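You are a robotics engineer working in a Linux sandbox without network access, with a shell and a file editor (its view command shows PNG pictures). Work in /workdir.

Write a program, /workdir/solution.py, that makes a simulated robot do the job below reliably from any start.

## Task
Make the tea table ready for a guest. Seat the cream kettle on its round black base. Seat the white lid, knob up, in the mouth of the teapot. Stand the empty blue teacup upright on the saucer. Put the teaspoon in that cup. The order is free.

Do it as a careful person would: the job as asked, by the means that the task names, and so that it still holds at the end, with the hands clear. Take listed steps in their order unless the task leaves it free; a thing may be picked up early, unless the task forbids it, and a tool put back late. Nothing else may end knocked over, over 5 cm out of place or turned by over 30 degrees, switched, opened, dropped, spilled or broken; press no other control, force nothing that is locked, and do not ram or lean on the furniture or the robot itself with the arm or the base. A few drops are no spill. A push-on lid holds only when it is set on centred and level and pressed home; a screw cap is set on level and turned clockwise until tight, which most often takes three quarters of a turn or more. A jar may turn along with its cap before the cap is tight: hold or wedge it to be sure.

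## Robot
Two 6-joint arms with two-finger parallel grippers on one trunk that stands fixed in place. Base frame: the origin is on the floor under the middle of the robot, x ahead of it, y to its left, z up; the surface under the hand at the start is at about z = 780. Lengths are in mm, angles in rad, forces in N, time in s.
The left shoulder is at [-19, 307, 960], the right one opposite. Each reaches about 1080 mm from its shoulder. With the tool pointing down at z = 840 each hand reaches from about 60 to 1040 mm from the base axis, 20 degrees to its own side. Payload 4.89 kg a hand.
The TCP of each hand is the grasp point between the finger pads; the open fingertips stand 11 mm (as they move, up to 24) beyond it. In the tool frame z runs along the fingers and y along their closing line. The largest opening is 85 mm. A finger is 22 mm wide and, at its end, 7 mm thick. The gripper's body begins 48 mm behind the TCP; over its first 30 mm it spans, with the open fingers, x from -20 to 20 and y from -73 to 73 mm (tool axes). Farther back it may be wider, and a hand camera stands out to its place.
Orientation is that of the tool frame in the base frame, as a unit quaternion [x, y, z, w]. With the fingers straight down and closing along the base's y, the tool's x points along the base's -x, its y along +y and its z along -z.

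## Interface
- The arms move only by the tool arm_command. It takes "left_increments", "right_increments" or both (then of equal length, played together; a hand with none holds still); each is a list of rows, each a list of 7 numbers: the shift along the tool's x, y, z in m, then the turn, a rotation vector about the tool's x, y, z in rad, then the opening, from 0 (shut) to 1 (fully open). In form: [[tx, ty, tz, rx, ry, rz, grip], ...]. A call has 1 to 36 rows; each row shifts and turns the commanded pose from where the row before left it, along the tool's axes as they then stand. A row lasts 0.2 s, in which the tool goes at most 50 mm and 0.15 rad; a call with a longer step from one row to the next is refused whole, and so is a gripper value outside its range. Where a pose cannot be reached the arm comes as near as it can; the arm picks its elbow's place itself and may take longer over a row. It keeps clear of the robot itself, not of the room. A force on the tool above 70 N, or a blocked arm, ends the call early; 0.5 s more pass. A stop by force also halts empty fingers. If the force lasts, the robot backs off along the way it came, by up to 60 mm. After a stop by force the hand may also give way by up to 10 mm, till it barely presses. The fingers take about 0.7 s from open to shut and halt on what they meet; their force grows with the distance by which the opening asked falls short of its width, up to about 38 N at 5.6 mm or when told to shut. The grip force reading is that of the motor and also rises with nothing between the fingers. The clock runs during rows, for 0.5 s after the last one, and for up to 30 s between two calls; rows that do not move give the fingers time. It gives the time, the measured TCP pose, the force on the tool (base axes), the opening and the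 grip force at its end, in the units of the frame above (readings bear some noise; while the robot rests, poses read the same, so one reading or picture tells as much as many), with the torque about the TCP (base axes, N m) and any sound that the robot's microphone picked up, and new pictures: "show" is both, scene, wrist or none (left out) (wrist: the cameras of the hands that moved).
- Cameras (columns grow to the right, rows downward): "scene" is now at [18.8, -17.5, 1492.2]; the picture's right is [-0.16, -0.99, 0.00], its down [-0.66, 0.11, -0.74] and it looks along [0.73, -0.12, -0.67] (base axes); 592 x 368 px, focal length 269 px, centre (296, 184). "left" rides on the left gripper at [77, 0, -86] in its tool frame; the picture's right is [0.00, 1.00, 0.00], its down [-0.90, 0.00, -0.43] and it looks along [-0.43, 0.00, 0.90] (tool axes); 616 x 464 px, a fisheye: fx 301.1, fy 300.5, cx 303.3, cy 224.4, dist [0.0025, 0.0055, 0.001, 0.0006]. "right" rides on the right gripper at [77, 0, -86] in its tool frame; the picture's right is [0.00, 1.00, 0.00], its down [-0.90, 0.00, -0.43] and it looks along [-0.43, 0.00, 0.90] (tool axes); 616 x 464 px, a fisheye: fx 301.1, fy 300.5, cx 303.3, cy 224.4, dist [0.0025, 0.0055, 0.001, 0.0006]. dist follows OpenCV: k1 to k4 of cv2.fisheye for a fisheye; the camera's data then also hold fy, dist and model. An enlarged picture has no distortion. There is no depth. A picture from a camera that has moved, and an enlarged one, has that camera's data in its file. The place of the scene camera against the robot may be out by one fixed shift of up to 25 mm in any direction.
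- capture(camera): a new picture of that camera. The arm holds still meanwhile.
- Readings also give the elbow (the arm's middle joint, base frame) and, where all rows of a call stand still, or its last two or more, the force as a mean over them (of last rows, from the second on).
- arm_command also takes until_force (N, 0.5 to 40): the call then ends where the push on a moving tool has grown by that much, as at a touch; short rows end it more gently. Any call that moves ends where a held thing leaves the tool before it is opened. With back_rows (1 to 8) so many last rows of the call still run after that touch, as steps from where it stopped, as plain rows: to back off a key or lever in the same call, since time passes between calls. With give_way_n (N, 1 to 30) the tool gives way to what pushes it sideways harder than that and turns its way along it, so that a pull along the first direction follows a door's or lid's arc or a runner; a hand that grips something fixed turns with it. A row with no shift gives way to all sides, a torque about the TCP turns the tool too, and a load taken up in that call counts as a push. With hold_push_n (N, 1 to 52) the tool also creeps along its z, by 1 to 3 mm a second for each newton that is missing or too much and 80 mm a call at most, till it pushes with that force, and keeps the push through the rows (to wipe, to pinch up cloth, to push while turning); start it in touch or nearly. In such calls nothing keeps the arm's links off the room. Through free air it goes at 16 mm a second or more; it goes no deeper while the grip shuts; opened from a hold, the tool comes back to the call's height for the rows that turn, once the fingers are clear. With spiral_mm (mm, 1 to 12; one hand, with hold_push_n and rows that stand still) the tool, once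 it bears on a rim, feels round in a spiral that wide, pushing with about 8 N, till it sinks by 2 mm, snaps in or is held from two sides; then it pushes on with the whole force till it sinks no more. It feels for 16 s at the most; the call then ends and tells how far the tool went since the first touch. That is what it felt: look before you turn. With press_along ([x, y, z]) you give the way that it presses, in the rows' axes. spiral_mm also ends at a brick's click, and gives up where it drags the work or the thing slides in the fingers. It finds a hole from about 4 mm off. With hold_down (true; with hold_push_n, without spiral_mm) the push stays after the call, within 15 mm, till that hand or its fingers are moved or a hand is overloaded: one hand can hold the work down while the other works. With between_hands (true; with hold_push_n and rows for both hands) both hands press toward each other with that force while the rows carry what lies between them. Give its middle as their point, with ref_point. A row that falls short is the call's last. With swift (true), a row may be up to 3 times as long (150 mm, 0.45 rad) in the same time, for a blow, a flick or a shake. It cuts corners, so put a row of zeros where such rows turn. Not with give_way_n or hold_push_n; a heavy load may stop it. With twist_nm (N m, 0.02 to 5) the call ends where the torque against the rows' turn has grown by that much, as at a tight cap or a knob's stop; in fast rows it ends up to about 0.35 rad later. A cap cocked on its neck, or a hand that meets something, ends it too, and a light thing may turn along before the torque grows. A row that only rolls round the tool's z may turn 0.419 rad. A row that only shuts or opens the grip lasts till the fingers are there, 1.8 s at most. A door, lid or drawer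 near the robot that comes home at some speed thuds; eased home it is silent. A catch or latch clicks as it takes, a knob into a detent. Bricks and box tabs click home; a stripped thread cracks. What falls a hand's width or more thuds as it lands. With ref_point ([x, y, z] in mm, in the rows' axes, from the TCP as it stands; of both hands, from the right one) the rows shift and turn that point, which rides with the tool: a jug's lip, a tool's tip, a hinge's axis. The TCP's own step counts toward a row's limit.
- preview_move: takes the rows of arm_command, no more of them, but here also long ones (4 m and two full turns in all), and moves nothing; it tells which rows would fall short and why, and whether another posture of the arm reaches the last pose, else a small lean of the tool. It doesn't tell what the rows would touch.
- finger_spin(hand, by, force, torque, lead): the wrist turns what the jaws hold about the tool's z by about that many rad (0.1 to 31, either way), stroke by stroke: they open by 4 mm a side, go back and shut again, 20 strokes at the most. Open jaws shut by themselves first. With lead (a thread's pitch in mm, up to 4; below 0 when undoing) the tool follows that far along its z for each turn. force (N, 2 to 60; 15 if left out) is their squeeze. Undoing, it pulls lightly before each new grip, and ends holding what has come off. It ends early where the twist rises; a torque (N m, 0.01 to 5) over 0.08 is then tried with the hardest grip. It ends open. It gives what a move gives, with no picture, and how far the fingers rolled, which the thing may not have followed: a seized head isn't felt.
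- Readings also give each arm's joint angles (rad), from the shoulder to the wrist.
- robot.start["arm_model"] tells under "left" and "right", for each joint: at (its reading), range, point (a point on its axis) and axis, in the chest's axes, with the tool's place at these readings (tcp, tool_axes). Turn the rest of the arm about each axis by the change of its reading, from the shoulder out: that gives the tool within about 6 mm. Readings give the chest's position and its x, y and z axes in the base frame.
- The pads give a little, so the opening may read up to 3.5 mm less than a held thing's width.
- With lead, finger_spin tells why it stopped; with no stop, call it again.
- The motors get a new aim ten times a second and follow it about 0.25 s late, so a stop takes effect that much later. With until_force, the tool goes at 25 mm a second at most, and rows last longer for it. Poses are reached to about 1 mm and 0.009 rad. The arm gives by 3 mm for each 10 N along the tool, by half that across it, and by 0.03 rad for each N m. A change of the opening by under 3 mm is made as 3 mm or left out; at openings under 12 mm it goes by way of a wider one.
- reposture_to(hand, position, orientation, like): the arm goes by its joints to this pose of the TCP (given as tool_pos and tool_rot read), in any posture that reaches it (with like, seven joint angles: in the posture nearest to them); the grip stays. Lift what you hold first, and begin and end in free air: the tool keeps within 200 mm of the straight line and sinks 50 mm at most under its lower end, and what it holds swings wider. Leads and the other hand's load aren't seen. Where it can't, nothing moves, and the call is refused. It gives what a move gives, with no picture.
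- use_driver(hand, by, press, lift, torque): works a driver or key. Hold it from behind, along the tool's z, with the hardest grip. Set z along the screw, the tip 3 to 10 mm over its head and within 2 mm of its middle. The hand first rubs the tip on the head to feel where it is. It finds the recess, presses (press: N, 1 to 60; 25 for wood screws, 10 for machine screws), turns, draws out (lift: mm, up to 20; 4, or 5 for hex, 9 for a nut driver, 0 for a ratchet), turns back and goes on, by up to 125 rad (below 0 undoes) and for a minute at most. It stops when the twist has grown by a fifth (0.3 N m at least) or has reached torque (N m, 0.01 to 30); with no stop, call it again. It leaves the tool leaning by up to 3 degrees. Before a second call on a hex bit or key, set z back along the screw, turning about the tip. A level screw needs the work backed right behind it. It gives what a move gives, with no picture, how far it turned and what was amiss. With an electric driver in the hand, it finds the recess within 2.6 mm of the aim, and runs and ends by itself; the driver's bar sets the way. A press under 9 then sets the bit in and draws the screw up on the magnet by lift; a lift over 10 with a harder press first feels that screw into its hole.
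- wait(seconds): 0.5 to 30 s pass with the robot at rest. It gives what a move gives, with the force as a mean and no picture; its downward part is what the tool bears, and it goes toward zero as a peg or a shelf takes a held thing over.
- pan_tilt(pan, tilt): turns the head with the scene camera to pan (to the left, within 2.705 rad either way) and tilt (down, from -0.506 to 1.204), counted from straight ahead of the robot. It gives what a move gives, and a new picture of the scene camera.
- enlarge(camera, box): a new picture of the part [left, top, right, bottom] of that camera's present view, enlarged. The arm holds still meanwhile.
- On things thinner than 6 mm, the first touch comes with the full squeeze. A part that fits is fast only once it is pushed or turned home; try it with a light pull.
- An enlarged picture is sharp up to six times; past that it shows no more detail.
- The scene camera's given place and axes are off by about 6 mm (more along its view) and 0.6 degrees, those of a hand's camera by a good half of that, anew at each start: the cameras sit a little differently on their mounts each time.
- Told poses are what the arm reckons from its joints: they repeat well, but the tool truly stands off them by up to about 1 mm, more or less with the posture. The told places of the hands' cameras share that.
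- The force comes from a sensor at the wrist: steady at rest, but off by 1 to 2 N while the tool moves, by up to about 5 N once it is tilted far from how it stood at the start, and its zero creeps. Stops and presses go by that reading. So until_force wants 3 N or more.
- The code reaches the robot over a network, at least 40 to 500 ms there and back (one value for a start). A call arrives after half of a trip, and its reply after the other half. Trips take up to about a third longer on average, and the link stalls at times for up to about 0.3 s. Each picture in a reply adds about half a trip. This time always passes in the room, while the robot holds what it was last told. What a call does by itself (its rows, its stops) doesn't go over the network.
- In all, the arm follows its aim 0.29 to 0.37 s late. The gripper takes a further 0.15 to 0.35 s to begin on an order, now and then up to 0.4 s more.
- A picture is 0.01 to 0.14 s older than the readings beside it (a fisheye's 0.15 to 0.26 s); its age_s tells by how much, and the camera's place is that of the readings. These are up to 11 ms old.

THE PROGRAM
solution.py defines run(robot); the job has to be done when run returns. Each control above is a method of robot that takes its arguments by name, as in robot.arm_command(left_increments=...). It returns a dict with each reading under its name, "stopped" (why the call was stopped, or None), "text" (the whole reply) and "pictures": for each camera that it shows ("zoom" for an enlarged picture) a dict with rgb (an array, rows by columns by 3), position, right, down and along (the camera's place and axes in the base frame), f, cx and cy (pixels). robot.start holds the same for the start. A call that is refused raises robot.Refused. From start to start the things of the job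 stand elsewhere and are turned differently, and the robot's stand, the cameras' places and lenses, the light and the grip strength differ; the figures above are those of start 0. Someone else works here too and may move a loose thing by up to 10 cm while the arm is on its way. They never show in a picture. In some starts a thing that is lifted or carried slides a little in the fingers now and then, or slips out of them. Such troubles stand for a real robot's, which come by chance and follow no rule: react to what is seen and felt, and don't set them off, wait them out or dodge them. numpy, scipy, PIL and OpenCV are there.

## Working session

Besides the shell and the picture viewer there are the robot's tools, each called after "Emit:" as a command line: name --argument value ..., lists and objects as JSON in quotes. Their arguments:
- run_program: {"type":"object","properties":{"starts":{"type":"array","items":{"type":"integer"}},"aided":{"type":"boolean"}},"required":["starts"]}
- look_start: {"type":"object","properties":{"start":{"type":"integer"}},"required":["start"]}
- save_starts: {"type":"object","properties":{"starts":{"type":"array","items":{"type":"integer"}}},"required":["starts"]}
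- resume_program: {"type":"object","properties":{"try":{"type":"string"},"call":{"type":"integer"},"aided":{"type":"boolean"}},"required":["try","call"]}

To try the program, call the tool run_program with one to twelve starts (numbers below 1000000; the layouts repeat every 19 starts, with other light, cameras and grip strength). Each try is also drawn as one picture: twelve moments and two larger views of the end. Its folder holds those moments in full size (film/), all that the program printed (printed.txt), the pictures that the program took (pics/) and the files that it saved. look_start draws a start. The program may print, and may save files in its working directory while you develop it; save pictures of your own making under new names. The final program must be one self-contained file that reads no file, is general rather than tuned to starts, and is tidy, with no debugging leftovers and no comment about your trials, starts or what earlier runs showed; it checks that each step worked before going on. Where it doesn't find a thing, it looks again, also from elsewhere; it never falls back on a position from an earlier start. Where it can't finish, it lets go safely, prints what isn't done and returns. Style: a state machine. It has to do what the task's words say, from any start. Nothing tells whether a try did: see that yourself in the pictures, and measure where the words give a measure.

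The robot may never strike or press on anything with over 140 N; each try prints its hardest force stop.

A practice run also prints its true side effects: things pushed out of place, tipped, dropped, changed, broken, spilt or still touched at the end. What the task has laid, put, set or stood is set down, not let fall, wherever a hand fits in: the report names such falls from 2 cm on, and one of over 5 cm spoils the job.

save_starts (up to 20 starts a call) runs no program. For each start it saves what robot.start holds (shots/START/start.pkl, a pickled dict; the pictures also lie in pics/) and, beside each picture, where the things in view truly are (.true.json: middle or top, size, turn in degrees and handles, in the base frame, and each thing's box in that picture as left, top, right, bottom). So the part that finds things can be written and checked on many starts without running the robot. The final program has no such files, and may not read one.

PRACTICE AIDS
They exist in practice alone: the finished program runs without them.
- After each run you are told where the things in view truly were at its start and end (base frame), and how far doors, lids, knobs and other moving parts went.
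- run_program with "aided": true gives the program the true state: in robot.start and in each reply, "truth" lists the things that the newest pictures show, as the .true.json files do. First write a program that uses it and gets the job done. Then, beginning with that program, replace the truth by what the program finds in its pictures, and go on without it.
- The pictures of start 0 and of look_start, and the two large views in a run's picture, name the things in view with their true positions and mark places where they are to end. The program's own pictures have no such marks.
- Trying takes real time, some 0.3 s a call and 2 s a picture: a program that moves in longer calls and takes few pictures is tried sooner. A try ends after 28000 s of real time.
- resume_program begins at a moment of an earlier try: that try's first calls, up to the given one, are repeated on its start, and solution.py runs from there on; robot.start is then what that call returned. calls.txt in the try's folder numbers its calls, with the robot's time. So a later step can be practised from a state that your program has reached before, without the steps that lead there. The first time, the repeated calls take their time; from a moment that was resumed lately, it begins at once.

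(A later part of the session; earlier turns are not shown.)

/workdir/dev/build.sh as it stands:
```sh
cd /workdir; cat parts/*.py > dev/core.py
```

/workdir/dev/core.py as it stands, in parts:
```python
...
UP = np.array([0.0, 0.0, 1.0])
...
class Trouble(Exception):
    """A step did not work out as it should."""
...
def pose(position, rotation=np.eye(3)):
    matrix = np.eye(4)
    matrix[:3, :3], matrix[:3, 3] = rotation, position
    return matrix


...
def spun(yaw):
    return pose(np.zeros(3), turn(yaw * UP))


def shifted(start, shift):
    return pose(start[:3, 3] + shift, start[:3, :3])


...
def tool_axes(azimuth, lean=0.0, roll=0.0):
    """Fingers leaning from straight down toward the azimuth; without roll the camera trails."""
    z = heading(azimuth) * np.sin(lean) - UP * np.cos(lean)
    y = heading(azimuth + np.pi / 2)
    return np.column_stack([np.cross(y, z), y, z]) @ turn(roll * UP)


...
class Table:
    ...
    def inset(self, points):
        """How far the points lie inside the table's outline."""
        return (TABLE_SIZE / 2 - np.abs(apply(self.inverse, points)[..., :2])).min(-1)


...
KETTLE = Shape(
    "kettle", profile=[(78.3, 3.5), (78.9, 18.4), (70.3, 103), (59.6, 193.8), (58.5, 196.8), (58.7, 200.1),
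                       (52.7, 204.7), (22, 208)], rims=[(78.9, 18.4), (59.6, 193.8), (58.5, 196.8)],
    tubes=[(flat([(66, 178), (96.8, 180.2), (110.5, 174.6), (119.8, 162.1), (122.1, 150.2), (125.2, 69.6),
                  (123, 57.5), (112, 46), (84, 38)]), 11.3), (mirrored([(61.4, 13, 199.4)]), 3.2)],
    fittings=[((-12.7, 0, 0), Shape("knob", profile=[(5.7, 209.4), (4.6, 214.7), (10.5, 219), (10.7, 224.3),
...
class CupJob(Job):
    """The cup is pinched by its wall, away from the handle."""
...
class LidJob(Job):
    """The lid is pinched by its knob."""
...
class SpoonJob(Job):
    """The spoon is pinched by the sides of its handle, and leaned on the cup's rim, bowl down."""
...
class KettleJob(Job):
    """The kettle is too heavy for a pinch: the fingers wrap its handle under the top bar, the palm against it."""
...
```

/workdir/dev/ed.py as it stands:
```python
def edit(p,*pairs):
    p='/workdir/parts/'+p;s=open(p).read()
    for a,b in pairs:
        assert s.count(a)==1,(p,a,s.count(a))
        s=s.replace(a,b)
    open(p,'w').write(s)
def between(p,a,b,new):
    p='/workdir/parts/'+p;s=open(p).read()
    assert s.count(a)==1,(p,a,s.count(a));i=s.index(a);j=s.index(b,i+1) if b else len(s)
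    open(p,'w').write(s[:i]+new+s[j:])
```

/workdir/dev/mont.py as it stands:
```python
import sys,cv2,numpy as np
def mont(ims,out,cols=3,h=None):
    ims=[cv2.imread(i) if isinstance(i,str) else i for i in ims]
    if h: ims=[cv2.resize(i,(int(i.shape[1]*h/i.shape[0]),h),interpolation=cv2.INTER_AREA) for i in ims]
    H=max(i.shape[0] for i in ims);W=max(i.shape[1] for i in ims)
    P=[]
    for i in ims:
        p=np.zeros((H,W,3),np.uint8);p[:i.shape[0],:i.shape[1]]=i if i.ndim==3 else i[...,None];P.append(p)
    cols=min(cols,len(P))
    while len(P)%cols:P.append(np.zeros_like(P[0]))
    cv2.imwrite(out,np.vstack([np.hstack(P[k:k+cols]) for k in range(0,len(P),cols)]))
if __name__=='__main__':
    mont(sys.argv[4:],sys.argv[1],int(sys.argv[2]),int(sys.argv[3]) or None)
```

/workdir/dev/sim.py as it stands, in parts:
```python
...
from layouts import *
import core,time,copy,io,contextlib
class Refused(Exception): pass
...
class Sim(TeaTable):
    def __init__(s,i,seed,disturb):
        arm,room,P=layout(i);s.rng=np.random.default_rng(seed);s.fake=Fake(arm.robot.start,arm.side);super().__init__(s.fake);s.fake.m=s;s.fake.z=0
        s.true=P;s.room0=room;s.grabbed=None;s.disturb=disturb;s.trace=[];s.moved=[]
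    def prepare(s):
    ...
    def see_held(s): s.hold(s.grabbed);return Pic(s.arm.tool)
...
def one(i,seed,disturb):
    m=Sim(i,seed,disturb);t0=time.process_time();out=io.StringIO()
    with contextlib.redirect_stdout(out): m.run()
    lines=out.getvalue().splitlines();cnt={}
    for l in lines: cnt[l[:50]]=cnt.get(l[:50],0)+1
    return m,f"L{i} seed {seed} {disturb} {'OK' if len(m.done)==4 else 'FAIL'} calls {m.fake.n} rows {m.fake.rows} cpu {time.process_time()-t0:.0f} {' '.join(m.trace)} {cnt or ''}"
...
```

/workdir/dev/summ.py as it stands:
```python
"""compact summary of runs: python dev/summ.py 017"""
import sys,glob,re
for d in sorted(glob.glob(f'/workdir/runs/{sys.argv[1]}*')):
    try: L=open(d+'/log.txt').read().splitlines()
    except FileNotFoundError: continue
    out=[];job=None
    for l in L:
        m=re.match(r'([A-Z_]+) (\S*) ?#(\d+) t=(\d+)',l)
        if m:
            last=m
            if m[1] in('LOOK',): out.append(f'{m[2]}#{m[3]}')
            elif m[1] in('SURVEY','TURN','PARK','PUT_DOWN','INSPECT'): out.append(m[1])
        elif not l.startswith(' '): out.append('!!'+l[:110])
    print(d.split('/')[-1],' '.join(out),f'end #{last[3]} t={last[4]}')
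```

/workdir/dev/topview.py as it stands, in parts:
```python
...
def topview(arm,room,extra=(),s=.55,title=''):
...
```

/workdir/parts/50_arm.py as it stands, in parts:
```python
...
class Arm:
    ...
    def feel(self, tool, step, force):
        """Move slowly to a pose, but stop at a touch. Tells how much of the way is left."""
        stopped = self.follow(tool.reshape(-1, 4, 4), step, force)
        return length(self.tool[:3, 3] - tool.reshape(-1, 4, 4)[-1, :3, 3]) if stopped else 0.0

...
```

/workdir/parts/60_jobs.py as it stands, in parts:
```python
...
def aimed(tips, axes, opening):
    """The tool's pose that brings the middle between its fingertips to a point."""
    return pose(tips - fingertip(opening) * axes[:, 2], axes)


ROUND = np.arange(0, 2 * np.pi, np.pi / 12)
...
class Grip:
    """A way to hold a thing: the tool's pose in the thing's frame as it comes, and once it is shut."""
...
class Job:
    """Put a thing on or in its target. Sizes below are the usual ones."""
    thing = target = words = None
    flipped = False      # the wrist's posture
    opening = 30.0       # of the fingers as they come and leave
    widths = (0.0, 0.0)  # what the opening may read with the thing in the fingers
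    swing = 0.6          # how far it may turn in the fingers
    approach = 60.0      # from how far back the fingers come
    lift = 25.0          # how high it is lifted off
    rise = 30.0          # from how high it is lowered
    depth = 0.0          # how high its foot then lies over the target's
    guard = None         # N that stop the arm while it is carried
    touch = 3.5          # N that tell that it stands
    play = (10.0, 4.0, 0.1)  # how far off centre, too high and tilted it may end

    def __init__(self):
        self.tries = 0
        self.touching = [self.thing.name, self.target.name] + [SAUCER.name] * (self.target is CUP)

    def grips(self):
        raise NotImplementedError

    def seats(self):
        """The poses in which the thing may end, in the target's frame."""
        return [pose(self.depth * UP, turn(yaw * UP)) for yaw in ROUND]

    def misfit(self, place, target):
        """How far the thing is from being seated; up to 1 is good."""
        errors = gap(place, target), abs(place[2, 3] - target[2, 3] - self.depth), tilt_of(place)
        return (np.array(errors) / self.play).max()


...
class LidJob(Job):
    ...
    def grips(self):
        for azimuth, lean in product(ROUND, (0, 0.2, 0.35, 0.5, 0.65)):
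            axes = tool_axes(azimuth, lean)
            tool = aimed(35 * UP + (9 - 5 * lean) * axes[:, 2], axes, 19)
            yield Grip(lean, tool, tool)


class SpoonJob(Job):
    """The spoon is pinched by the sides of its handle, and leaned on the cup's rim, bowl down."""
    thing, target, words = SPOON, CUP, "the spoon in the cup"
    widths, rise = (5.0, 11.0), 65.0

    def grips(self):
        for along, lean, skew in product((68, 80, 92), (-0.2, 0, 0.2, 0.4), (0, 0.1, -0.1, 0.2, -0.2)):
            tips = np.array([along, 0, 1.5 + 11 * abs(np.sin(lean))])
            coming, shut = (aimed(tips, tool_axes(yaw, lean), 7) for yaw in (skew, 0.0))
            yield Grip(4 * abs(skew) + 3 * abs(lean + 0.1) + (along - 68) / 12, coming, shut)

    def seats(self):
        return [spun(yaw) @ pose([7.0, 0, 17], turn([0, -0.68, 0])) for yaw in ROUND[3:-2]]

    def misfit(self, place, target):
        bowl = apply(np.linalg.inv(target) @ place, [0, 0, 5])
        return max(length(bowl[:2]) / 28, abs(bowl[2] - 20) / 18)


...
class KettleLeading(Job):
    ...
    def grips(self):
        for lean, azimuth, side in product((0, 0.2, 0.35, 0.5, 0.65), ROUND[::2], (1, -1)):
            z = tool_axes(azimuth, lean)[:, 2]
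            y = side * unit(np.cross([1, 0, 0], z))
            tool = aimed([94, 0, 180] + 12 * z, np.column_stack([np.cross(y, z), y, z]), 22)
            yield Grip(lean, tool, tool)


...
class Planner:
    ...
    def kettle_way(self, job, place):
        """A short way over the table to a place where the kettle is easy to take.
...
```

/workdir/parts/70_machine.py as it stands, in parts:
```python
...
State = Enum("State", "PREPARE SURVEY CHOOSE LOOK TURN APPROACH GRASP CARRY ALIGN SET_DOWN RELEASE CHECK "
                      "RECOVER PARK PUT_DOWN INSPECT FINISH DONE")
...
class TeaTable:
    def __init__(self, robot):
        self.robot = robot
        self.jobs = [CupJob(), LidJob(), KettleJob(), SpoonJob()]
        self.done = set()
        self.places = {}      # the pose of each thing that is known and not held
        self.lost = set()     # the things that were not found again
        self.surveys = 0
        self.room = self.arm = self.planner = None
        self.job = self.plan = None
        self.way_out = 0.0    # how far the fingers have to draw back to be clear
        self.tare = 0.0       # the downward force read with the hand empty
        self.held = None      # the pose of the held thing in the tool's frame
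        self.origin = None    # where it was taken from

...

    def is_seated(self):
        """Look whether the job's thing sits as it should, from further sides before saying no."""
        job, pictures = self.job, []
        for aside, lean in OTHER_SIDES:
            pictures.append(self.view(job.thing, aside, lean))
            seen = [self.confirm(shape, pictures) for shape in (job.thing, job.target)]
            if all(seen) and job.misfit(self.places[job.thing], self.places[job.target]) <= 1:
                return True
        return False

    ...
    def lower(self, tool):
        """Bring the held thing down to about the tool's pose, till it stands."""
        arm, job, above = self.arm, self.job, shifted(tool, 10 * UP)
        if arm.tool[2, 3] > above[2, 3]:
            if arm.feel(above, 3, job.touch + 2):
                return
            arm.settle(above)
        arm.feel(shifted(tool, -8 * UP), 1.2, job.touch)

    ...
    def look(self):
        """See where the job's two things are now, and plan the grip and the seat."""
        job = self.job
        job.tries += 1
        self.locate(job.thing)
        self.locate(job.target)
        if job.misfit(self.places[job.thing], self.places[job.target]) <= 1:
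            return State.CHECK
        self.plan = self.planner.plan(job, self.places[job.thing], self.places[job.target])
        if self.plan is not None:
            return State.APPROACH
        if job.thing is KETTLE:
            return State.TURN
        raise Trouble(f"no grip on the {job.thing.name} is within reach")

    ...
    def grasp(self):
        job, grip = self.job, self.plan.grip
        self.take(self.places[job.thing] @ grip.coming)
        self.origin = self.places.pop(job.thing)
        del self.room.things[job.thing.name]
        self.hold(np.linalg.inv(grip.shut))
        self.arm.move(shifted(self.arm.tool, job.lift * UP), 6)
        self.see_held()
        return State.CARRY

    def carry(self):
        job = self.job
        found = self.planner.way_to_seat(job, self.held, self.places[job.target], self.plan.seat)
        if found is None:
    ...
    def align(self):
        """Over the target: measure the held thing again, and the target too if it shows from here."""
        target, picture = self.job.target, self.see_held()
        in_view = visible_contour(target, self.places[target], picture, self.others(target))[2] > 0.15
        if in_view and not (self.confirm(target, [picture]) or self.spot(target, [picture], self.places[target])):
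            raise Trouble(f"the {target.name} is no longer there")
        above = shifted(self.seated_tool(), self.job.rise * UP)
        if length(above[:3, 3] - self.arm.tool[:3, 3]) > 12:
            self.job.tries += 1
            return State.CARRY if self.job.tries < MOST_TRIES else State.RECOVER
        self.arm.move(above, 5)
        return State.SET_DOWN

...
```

```bash
cd /workdir && python dev/summ.py 022 | cut -c1-700
```

```text
022_start19 SURVEY cup#22 lid#53 kettle#83 TURN kettle#101 spoon#137 !!set_down: the spoon has left the fingers PUT_DOWN spoon#165 INSPECT end #186 t=400
022_start22 SURVEY cup#22 lid#54 kettle#84 TURN kettle#100 spoon#136 INSPECT end #180 t=313
022_start23 SURVEY cup#22 lid#52 kettle#82 TURN kettle#100 spoon#135 INSPECT end #177 t=349
022_start24 SURVEY cup#22 !!set_down: the cup did not come down to its seat PARK cup#57 lid#87 kettle#121 TURN kettle#139 spoon#172 INSPECT end #215 t=376
022_start25 SURVEY cup#22 lid#52 kettle#82 TURN kettle#99 spoon#133 INSPECT end #177 t=323
022_start28 SURVEY cup#22 lid#54 kettle#83 TURN kettle#101 spoon#136 INSPECT end #179 t=336
022_start29 SURVEY cup#22 lid#51 kettle#83 spoon#118 spoon#128 INSPECT end #172 t=349
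022_start30 SURVEY cup#22 lid#54 kettle#84 spoon#119 !!grasp: the fingers missed the spoon PUT_DOWN spoon#135 INSPECT end #182 t=307
022_start33 SURVEY cup#22 !!carry: a move was cut short (stopped in row 7 (right hand): the held thing left the tool; the commanded pose i PUT_DOWN cup#43 lid#73 kettle#102 TURN kettle#119 TURN kettle#138 spoon#172 !!grasp: the fingers missed the spoon PUT_DOWN spoon#188 INSPECT end #232 t=422
022_start35 SURVEY cup#22 cup#32 lid#64 kettle#96 TURN kettle#113 TURN kettle#132 spoon#167 INSPECT end #209 t=415
```

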